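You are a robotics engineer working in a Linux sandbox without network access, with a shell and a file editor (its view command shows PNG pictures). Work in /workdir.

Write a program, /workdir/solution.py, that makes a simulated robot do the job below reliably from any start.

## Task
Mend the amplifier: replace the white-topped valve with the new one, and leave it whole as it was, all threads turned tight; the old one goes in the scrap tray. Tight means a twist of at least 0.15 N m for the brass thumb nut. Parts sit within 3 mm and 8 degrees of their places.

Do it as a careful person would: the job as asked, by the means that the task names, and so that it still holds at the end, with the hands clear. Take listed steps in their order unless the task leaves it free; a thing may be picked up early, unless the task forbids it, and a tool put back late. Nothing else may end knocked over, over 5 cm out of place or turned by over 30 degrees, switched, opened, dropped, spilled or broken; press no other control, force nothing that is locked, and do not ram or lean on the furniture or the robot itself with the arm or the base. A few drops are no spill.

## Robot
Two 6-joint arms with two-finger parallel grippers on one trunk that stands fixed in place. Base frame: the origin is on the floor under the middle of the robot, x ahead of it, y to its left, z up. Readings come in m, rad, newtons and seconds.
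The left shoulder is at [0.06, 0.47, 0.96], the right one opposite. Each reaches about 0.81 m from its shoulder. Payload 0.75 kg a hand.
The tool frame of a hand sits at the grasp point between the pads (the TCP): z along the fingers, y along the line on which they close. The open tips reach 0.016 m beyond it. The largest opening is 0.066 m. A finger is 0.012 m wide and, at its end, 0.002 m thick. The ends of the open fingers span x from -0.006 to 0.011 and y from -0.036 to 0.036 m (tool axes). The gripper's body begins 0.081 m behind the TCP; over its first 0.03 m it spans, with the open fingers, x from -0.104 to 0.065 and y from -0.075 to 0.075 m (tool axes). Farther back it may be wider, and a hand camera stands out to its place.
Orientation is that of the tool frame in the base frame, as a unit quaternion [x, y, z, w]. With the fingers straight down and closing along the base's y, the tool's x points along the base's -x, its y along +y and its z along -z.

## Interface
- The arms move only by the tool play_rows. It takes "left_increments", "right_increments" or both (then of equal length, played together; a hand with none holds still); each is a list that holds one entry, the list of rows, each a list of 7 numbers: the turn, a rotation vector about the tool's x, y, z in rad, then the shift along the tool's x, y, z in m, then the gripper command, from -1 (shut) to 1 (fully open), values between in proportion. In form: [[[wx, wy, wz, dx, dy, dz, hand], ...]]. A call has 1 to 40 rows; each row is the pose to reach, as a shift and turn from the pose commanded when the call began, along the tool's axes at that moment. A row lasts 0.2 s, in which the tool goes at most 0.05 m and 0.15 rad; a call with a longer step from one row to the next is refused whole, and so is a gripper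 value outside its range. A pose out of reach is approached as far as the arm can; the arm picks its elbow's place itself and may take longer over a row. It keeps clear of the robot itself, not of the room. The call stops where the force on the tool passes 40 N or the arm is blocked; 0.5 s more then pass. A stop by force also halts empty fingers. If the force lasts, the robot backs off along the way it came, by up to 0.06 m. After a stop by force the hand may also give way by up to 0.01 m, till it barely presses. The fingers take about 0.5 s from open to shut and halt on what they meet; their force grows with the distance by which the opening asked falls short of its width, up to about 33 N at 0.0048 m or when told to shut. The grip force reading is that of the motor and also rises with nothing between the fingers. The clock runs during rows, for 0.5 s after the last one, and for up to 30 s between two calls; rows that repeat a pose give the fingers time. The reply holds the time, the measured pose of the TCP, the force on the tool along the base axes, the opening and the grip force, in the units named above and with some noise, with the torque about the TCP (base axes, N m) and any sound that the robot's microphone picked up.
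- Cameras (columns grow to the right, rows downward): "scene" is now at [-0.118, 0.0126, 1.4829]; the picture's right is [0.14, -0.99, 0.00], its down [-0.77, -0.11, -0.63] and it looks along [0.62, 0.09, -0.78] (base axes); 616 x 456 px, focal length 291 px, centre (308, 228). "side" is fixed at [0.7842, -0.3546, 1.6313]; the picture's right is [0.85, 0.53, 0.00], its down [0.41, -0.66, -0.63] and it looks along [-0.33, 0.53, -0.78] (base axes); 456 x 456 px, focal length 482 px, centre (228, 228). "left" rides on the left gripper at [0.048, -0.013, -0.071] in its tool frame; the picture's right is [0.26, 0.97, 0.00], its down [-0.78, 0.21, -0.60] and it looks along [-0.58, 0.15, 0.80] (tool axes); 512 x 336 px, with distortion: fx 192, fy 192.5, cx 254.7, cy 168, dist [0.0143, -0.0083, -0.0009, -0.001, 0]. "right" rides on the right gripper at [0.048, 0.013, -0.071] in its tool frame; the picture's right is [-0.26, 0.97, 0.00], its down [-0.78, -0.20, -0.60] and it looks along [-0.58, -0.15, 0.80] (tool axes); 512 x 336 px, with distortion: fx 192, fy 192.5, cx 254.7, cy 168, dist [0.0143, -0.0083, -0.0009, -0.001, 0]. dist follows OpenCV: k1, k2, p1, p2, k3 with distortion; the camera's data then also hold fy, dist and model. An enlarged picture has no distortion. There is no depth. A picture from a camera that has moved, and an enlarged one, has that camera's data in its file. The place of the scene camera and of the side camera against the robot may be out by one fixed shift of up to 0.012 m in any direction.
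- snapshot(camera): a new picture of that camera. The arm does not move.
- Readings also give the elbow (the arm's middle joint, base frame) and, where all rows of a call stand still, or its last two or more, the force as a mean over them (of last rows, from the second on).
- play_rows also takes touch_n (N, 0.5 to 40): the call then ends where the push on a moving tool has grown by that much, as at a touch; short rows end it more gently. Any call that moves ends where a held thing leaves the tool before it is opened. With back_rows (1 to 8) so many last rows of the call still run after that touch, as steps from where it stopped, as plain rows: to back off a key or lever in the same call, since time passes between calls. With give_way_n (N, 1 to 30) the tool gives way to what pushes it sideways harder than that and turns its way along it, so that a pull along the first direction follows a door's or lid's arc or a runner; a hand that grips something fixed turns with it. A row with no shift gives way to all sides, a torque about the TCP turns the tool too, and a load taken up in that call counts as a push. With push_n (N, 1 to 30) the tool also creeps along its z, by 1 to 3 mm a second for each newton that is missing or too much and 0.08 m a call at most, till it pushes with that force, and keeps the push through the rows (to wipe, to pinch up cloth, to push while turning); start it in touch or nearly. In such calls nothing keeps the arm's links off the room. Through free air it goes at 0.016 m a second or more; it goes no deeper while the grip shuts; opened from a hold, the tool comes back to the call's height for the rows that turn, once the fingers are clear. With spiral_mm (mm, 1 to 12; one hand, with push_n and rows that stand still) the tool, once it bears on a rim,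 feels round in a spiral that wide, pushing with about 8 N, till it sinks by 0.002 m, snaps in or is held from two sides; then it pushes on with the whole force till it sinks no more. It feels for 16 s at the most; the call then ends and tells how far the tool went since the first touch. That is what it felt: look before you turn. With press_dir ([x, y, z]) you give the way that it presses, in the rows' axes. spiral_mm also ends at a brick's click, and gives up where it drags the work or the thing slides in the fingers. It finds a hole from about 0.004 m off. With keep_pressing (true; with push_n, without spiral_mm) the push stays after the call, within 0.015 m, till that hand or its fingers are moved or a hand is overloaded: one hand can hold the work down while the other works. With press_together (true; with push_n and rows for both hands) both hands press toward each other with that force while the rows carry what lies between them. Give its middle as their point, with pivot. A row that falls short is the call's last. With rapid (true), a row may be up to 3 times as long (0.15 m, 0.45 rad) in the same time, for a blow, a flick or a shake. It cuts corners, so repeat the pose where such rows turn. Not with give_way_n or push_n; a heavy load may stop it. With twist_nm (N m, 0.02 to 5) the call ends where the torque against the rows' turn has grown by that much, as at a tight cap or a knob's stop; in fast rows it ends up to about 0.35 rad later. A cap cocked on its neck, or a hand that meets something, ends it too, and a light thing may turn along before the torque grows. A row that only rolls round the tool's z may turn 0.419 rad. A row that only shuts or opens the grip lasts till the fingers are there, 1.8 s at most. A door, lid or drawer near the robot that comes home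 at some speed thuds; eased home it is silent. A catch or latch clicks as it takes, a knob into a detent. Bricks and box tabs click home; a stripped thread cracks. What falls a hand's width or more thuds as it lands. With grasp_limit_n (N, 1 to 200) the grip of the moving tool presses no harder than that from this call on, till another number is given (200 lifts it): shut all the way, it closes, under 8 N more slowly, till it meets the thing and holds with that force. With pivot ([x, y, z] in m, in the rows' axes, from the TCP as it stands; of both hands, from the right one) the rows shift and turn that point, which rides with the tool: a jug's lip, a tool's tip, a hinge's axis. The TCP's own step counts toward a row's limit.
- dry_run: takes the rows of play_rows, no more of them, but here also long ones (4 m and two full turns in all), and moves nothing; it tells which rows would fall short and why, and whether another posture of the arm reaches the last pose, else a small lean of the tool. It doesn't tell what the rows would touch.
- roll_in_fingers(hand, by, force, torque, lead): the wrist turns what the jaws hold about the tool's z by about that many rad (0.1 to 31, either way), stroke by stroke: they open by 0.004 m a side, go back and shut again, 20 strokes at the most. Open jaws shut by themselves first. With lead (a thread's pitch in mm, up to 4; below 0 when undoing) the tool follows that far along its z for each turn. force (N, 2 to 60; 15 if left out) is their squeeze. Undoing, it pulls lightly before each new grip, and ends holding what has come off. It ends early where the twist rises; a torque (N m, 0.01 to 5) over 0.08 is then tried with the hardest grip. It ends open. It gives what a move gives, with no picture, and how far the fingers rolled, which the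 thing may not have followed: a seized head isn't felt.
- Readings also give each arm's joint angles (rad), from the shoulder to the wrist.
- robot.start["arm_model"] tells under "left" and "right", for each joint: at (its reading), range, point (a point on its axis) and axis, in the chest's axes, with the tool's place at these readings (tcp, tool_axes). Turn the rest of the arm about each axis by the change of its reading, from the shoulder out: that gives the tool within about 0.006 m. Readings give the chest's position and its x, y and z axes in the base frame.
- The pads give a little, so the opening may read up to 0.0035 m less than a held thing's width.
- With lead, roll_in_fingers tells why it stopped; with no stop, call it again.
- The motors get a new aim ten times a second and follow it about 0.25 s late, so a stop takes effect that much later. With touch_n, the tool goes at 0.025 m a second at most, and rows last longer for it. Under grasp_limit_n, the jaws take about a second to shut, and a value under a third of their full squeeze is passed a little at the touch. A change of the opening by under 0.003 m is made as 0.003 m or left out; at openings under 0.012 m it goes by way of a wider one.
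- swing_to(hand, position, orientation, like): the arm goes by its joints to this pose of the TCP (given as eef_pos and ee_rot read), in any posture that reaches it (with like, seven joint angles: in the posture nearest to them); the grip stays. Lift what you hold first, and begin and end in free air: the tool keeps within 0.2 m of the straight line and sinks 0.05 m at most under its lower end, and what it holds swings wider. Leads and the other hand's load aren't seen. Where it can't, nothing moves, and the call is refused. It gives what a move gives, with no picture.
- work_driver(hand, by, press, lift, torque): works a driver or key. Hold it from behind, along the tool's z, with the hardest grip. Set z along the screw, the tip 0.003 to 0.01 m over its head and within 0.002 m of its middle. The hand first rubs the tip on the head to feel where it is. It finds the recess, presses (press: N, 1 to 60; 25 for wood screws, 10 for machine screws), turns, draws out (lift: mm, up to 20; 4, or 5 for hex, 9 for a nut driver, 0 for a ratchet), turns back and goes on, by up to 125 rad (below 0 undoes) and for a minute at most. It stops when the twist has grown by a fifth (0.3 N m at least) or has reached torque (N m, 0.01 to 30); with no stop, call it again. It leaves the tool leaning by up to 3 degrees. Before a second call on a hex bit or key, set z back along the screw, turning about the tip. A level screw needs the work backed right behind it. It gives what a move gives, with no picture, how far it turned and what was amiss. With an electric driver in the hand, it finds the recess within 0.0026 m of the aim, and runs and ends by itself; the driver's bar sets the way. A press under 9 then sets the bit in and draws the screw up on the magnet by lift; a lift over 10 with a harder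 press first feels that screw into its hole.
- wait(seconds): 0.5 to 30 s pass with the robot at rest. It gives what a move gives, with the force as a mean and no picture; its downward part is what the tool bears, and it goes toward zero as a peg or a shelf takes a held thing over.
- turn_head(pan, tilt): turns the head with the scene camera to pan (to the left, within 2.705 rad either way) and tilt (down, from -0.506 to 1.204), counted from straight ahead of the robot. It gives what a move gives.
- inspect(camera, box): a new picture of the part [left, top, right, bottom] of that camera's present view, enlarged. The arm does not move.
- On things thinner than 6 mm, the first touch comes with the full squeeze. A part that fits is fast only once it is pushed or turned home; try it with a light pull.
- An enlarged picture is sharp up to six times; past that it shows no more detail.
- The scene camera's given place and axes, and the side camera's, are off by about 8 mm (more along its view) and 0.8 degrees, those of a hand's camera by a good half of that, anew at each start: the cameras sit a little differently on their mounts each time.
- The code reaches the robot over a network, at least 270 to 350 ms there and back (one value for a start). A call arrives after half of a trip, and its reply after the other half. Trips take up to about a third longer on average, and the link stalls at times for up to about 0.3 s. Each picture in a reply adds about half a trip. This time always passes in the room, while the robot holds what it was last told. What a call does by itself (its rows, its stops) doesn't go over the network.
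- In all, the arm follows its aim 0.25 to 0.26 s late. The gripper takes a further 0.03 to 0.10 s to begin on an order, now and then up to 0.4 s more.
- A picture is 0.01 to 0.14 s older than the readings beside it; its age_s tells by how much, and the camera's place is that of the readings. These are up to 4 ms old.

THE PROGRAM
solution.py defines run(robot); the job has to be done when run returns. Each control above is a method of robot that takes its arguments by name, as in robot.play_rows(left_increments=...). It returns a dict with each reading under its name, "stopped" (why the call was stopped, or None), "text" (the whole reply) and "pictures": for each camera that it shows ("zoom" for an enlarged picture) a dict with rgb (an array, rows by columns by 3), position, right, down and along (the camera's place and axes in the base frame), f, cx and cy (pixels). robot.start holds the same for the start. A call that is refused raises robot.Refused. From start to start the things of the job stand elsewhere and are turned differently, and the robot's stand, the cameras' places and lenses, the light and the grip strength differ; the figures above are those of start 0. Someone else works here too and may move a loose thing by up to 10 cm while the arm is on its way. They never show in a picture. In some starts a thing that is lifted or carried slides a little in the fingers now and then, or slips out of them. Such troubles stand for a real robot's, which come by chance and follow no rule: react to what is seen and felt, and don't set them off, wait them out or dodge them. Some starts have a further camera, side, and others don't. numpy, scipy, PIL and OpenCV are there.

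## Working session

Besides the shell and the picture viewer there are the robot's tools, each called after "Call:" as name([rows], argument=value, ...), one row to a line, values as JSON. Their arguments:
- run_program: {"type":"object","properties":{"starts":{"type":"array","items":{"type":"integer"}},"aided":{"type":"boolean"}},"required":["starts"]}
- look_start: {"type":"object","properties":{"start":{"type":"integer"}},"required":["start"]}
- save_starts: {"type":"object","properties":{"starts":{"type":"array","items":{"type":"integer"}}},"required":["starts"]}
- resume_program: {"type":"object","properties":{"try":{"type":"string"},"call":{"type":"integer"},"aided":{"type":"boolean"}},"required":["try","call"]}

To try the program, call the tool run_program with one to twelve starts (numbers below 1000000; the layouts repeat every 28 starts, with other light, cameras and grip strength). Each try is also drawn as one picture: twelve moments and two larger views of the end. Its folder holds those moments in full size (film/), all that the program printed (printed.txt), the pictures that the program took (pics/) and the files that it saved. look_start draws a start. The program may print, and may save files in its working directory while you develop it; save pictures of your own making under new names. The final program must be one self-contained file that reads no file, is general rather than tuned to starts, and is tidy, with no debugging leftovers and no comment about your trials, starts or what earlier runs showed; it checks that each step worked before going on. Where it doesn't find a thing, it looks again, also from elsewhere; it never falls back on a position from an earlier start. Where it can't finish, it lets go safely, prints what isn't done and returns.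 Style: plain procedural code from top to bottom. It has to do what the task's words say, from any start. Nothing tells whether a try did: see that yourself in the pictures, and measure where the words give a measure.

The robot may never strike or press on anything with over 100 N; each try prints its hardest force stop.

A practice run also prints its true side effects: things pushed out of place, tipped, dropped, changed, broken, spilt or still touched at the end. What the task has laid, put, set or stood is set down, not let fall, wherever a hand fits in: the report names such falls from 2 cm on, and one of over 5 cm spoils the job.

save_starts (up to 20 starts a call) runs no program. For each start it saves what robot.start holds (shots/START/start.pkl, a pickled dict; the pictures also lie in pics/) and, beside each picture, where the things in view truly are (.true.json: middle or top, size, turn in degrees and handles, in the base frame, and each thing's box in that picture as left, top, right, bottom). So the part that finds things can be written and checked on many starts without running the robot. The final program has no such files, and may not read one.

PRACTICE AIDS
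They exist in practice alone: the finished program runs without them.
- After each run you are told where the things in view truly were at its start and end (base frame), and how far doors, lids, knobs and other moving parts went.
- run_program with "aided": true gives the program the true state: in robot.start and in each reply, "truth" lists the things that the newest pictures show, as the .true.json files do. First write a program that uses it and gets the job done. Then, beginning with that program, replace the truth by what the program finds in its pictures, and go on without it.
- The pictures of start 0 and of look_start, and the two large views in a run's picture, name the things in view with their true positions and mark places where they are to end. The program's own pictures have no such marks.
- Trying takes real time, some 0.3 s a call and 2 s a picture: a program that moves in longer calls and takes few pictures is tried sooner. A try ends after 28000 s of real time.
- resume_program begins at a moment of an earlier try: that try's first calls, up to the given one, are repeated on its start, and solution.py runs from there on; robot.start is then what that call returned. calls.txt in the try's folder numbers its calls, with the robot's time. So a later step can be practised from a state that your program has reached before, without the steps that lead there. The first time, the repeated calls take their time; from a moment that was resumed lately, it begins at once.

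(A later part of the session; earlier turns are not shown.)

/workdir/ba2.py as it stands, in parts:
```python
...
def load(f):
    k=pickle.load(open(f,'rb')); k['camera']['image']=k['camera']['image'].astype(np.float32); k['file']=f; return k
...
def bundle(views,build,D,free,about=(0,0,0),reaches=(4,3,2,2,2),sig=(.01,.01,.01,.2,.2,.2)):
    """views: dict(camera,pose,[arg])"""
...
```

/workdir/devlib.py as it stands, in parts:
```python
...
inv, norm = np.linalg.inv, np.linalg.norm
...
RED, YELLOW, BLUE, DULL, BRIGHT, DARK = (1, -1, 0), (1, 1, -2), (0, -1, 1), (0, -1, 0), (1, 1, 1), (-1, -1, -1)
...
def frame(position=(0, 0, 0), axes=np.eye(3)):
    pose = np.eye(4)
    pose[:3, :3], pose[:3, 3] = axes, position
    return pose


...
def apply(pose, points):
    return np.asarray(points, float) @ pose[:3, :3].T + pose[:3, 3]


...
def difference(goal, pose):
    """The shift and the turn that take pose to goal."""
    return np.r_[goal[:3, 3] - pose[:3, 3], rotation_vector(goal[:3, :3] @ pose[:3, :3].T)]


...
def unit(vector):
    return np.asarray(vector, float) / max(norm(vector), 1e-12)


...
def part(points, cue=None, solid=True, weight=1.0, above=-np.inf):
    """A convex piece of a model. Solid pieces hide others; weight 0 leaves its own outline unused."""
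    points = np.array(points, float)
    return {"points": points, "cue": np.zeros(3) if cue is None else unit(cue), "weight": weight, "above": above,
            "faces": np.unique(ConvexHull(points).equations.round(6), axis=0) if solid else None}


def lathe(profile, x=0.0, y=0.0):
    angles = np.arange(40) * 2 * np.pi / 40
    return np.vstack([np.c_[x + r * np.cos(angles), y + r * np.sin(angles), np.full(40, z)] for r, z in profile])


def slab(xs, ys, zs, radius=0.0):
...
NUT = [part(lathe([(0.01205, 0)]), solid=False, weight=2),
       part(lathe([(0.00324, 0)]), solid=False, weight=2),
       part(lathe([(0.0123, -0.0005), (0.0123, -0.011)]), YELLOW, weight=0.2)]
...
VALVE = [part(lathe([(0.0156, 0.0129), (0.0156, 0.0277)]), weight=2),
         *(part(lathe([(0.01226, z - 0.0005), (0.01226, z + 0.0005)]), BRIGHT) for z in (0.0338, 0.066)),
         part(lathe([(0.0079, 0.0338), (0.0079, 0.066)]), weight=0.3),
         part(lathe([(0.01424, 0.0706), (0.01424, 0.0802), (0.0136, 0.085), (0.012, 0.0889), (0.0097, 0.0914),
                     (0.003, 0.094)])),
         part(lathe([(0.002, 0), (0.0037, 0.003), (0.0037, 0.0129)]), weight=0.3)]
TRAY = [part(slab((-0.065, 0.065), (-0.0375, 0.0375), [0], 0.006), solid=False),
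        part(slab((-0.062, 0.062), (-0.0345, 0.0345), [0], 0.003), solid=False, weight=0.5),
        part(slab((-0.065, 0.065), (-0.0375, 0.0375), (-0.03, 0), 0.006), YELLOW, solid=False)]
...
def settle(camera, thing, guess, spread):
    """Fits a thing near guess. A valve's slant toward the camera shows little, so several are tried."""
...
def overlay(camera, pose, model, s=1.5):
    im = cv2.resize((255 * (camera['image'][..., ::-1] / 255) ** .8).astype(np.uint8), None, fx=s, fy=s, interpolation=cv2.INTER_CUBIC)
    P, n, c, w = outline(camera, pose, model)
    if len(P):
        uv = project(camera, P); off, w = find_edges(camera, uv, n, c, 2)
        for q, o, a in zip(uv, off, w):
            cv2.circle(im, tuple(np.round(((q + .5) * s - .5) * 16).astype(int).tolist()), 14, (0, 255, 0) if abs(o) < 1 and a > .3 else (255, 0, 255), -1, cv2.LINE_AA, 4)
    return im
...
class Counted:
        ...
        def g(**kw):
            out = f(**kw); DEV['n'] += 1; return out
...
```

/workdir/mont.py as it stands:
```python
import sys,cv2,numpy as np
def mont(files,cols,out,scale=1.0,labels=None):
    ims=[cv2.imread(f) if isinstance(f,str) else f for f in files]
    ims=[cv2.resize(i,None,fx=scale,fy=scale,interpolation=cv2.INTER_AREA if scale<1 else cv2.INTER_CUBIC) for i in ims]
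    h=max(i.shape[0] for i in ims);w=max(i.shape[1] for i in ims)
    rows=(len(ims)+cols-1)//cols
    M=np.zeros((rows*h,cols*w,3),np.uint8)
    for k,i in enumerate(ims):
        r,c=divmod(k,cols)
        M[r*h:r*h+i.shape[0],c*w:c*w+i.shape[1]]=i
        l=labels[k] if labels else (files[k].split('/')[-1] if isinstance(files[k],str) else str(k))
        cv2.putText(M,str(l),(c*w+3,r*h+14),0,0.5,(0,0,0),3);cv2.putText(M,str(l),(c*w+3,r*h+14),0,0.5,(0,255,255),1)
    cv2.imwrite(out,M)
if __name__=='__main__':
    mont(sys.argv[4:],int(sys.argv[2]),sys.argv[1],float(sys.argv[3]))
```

View /workdir/v/b.png

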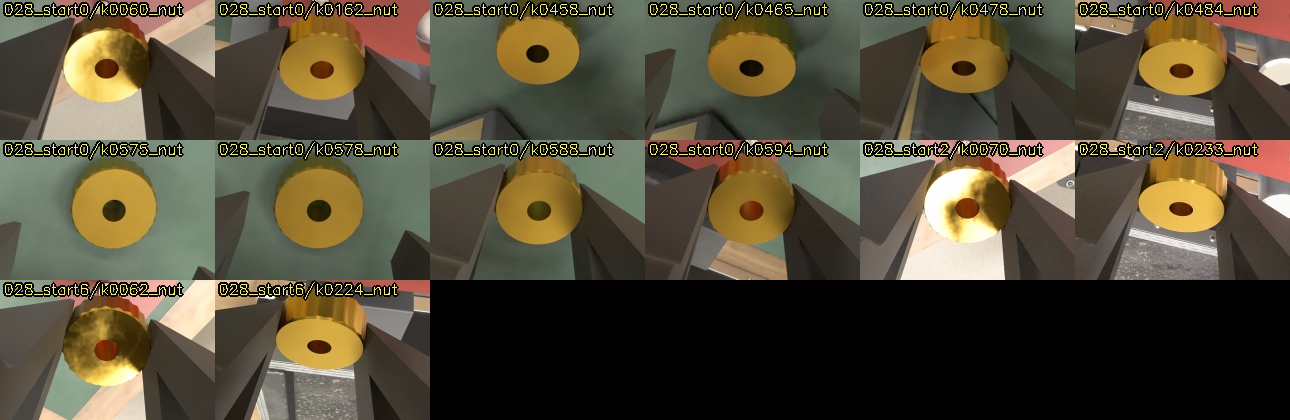

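View /workdir/v/a.png

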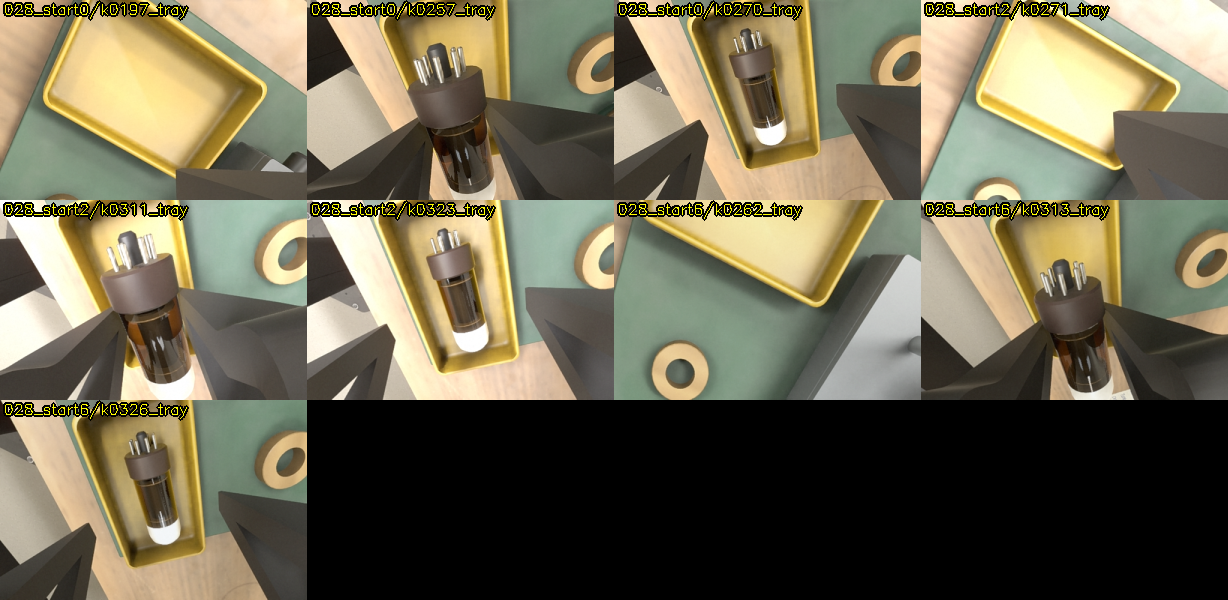

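```bash
cd /workdir && cat > t20.py <<'EOF'
from ba2 import *
import sys
def views_of(pattern, M, about=(0,0,0), slants=[0], minq=.4):
    out=[]
    for f in sorted(glob.glob(pattern)):
        k=load(f)
        pose,q=settle(k['camera'],dict(model=M,middle=about,slants=slants),k['guess'],[.006]*3+[.1]*3)
        if q>minq: out.append(dict(camera=k['camera'],pose=pose,file=f))
    return out
if sys.argv[1]=='nut':
    D=dict(r=.01205,h=.00324,s=.0123,z0=-.0005,z1=-.0135)
    build=lambda D,a:[part(lathe([(D['r'],0)]),solid=False,weight=2),part(lathe([(D['h'],0)]),solid=False,weight=2),part(lathe([(D['s'],D['z0']),(D['s'],D['z1'])]),YELLOW,weight=.2)]
    V=views_of('runs/028_start*/k*_nut.pkl',NUT); D=bundle(V,build,D,['h','s','z0','z1'],reaches=(8,5,3,2))
    mont([overlay(v['camera'],v['pose'],build(D,0)) for v in V[:12]],4,'v/a.png',.45)
if sys.argv[1]=='tray':
    D=dict(a=.065,b=.0375,r=.006,w=.003,h=.03,i=0.0,r2=.003,z=0.0)
    build=lambda D,a:[part(slab((-D['a'],D['a']),(-D['b'],D['b']),[0],D['r']),solid=False),part(slab((-D['a']+D['w'],D['a']-D['w']),(-D['b']+D['w'],D['b']-D['w']),[D['z']],D['r2']),solid=False,weight=.5),
      part(np.vstack([slab((-D['a'],D['a']),(-D['b'],D['b']),[0],D['r']),slab((-D['a']+D['i'],D['a']-D['i']),(-D['b']+D['i'],D['b']-D['i']),[-D['h']],D['r'])]),YELLOW,solid=False)]
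    V=views_of('runs/028_start*/k*_tray.pkl',TRAY); V=[v for v in V if not any(n in v['file'] for n in ('0257','0311','0313'))]
    D=bundle(V,build,D,['b','r','w','h','i','r2'],reaches=(6,4,3,2,2))
    mont([overlay(v['camera'],v['pose'],build(D,0)) for v in V[:12]],3,'v/a.png',.6)
    print(load(V[0]['file'])['truth'][:])
EOF
python3 t20.py nut; cp v/a.png v/b.png; python3 t20.py tray | cut -c1-1500
```

```text
q [0.77 0.8  0.84 0.81 0.77 0.81 0.83 0.82 0.86 0.78 0.7  0.9  0.72 0.91] parts {0: 0.95, 1: 1.0, 2: 0.62}
{'r': 0.01205, 'h': 0.00336, 's': 0.01208, 'z0': -3e-05, 'z1': -0.01007}
q [0.77 0.99 0.88 1.   0.88 0.97] parts {0: 0.93, 1: 0.86, 2: 0.95}
{'a': 0.065, 'b': 0.03749, 'r': 0.00808, 'w': 0.00256, 'h': 0.03892, 'i': 0.00046, 'r2': 0.00612, 'z': 0.0}
[{'name': 'retainer bar', 'centre': [0.489, 0.329, 0.796], 'size': [0.196, 0.038, 0.008], 'yaw': 0.0, 'tilt': 0, 'foot_top_z': [0.792, 0.8]}, {'name': 'valve', 'centre': [0.43, 0.172, 0.882], 'size': [0.032, 0.032, 0.094], 'yaw': -90.0, 'tilt': 0, 'foot_top_z': [0.835, 0.929]}, {'name': 'valve', 'centre': [0.563, -0.112, 0.806], 'size': [0.032, 0.032, 0.094], 'yaw': -53.0, 'tilt': 90, 'foot_top_z': [0.783, 0.829]}, {'name': 'brass thumb nut', 'centre': [0.374, 0.344, 0.799], 'size': [0.025, 0.025, 0.014], 'yaw': -158.0, 'tilt': 0, 'foot_top_z': [0.792, 0.806]}, {'name': 'brass thumb nut', 'centre': [0.374, 0.294, 0.799], 'size': [0.025, 0.025, 0.014], 'yaw': -23.0, 'tilt': 0, 'foot_top_z': [0.792, 0.806]}, {'name': 'white-topped valve', 'centre': [0.43, 0.108, 0.882], 'size': [0.032, 0.032, 0.094], 'yaw': -90.0, 'tilt': 0, 'foot_top_z': [0.835, 0.929]}, {'name': 'scrap', 'top': [0.4, -0.07, 0.796], 'size': [0.124, 0.069], 'yaw': -90.0}, {'name': 'scrap tray', 'centre': [0.4, -0.07, 0.807], 'size': [0.13, 0.075,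 0.03], 'yaw': -90.0, 'tilt': 0, 'foot_top_z': [0.792, 0.822]}, {'name': 'lithium cell', 'centre': [0.65, -0.23, 0.819], 'size': [0.024, 0.024, 0.078], 'yaw': -10.0, 'tilt': 0, 'foot_top_z': [0.78, 0.858]}, {'name': 'yellow guitar plug', 'centre': [0.659, -0.125, 0.787], 'size': [0.013, 0.013, 0.079], 'yaw': 62.0, 'tilt': 90, 'foot_top_z': [0.78, 0.793]}, {'name': 'amplifier chassis', 'centre': [0.464, 0.14, 0.865], 'size': [0.25, 0.162, 0.147], 'yaw': -90.0, 'tilt': 0,
```

View /workdir/v/b.png

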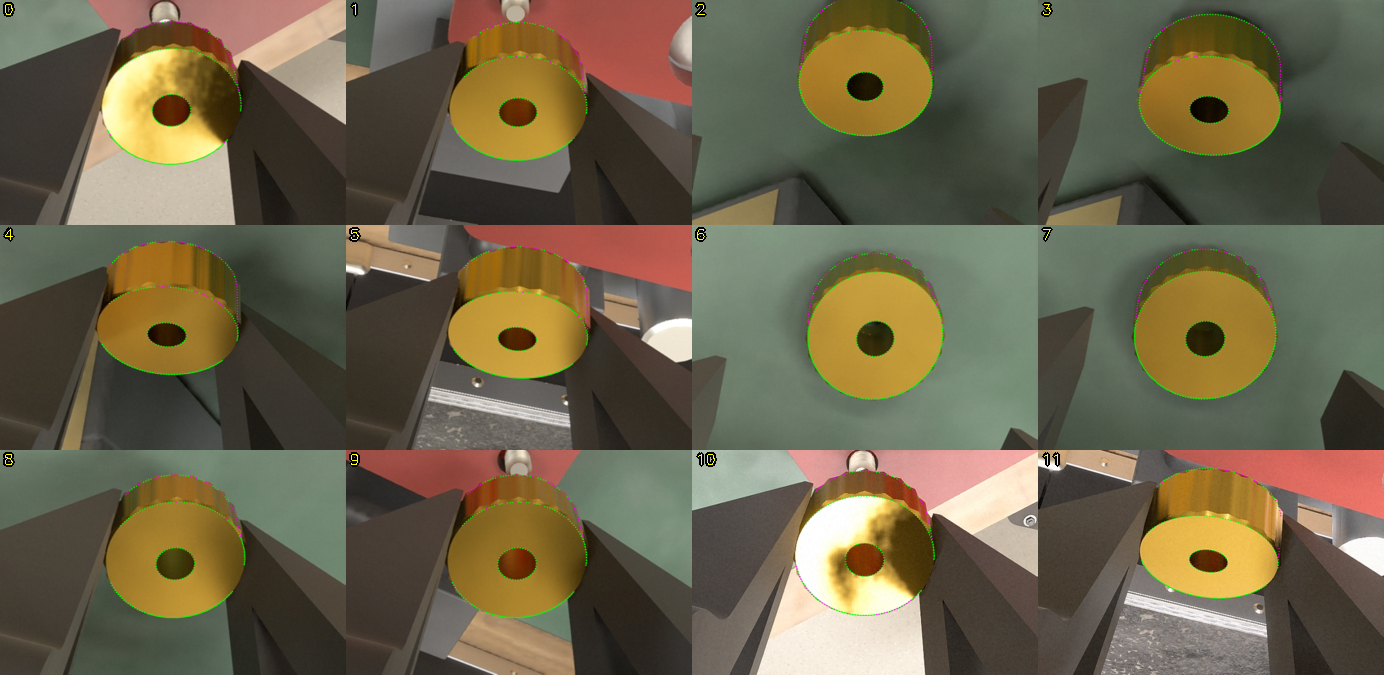

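View /workdir/v/a.png

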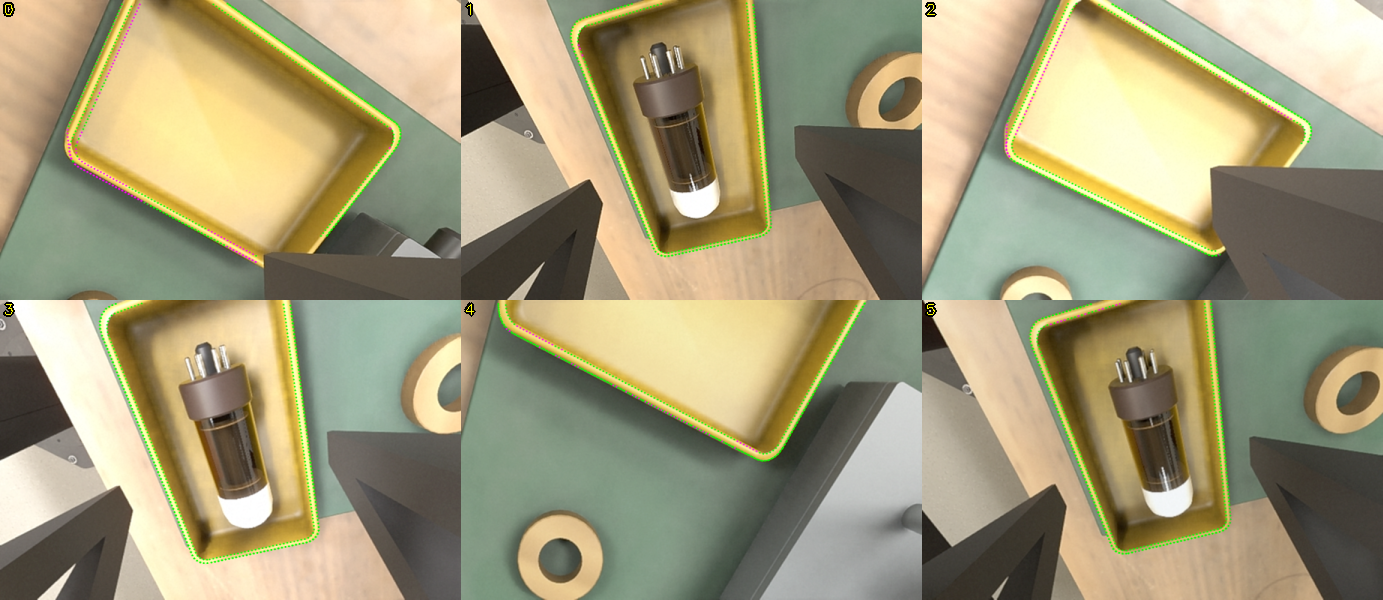

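```bash
cd /workdir && cat > t21.py <<'EOF'
from ba2 import *
import sys
def views_of(fs, M, about=(0,0,.05), slants=[-.15,0,.15], minq=.55,arg=None):
    out=[]
    for f in fs:
        k=load(f)
        pose,q=settle(k['camera'],dict(model=M,middle=about,slants=slants),k['guess'],[.006]*3+[.1]*3)
        if q>minq: out.append(dict(camera=k['camera'],pose=pose,file=f,arg=arg))
    return out
D=dict(br=.0156,b0=.0129,b1=.0277,dr=.01226,z0=.0338,z1=.066,cr=.0079,gr=.01424,g0=.0706,d1=.083,d2=.0138,d3=.0128,d4=.0108,d5=.0055,d6=.094,sr=.0037,s1=.003,s0=.002,og=.01424,ow=.0706,wr=.01424)
def build(D,a):
    dome=lambda r,z:lathe([(r,z),(r,D['d1']),(D['d2'],.086),(D['d3'],.0885),(D['d4'],.091),(D['d5'],.0932),(.001,D['d6'])])
    M=[part(lathe([(D['br'],D['b0']),(D['br'],D['b1'])]),weight=2),part(lathe([(D['s0'],0),(D['sr'],D['s1']),(D['sr'],D['b0'])]),weight=.3)]
    if a=='new': return M+[part(dome(D['gr'],D['g0']))]+[part(lathe([(D['dr'],D[z]-.0005),(D['dr'],D[z]+.0005)]),BRIGHT) for z in('z0','z1')]+[part(lathe([(D['cr'],D['z0']),(D['cr'],D['z1'])]),weight=.3)]
    return M+[part(dome(D['wr'],D['ow'])),part(lathe([(D['og'],D['b1']),(D['og'],D['ow'])]),weight=.3)]
new=sorted(glob.glob('runs/028_start0/k*_newvalve.pkl'))[::2]+sorted(glob.glob('runs/028_start2/k*_newvalve.pkl'))[:6:2]+sorted(glob.glob('runs/028_start6/k03[6-9]*_newvalve.pkl'))+sorted(glob.glob('runs/027_*/k*_newvalve.pkl'))[::3]
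old=sorted(glob.glob('runs/028_start*/k*_oldvalve.pkl'))[::2]
V=views_of(new,VALVE,minq=.65,arg='new'); n=len(V); V+=views_of(old,VALVE,minq=.5,arg='old'); print(n,len(V))
D=bundle(V,build,D,[k for k in D if k not in('br','d6')],about=(0,0,.05),reaches=(4,3,2,2))
mont([overlay(v['camera'],v['pose'],build(D,v['arg'])) for v in V[:n][::3][:4]+V[n:][:8]],4,'v/a.png',.45)
EOF
python3 t21.py
```

```text
18 33
q [0.85 0.85 0.84 0.82 0.89 0.81 0.86 0.87 0.89 0.9  0.86 0.78 0.79 0.66 0.92 0.88 0.85 0.75 0.89 0.8  0.83 0.75 0.82 0.93 0.93 0.69 0.67 0.82 0.91 0.7  0.65 0.62 0.86] parts {0: 0.86, 1: 0.74, 2: 0.78, 3: 0.8, 4: 0.81, 5: 0.9}
{'br': 0.0156, 'b0': 0.01363, 'b1': 0.02833, 'dr': 0.01226, 'z0': 0.03426, 'z1': 0.06584, 'cr': 0.00781, 'gr': 0.01425, 'g0': 0.07039, 'd1': 0.08202, 'd2': 0.01333, 'd3': 0.01236, 'd4': 0.00998, 'd5': 0.00514, 'd6': 0.094, 'sr': 0.00357, 's1': 0.00294, 's0': 0.00054, 'og': 0.01406, 'ow': 0.07013, 'wr': 0.0143}
```

View /workdir/v/a.png

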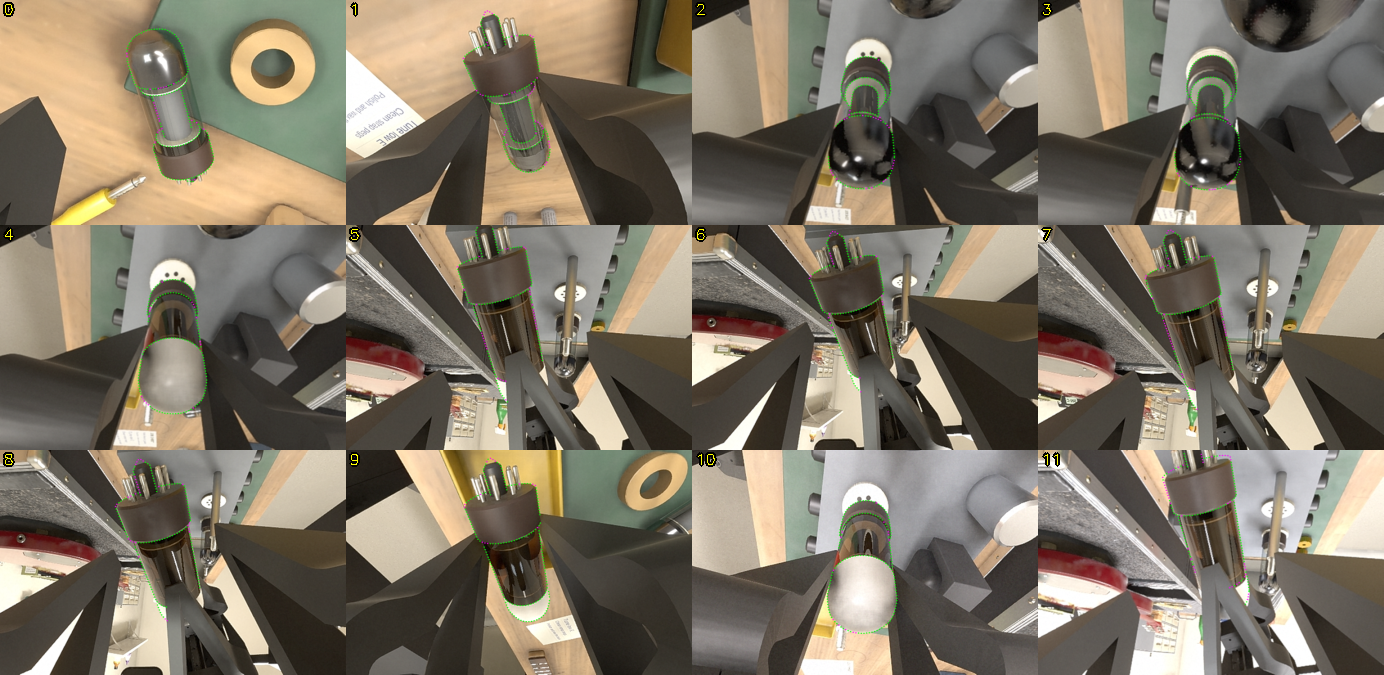

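```bash
cd /workdir && grep "'stopped'" runs/032_start0/log.txt | cut -c700-1800; python3 - <<'EOF'
from ba2 import *
for f in ['runs/028_start2/k0332_newvalve.pkl','runs/028_start2/k0341_newvalve.pkl','runs/028_start6/k0363_newvalve.pkl']:
    k=load(f); g=k['guess']; c=k['camera']; mid=apply(g,(0,0,.05)); ray=unit(mid-c['pose'][:3,3]); best=(None,0)
    for d in np.arange(-.02,.031,.01):
        p,q=settle(c,dict(model=VALVE,middle=(0,0,.05),slants=[-.3,-.15,0,.15,.3]),frame(ray*d)@g,[.006]*3+[.1]*3)
        if q>best[1]: best=(p,q)
    print(f,best[1],difference(best[0]@frame((0,0,.05)),g@frame((0,0,.05))).round(4),ray.round(2),norm(mid-c['pose'][:3,3]),mid,[t['centre'] for t in k['truth'] if t['name']=='valve'])
EOF
```

```text
of: [2.443, -3.491]\nchest position: [0.0001, -0.0004, 0.9599]\nchest axes: [[1.0, 0.0, 0.0], [0.0, 1.0, 0.0004], [0.0, -0.0004, 1.0]]\nhead pan, tilt: [0.14, 0.894]\nheard: snap", 'clock': 822.2, 'head pan, tilt': [0.14, 0.894], 'heard': 'snap'}
runs/028_start2/k0332_newvalve.pkl 0.46252334280683 [ 0.0013  0.0204 -0.0096 -0.1901 -0.116  -0.2772] [ 0.31  0.64 -0.7 ] 0.12596963418442522 [ 0.6657 -0.136   0.7988] [[0.48, 0.172, 0.882], [0.664, -0.116, 0.795]]
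runs/028_start2/k0341_newvalve.pkl 0.45123437393884025 [-0.0011  0.0181 -0.005  -0.1727 -0.1724 -0.268 ] [ 0.28  0.65 -0.71] 0.12714243499479563 [ 0.6677 -0.1342  0.7948] [[0.48, 0.172, 0.882], [0.664, -0.116, 0.795]]
runs/028_start6/k0363_newvalve.pkl 0.6925663200714304 [ 0.0013  0.0018 -0.0007  0.1362 -0.1543 -0.0557] [ 0.01  0.3  -0.95] 0.3013461494103228 [0.2837 0.0156 0.802 ] [[0.38, 0.072, 0.882], [0.286, 0.021, 0.802]]
```

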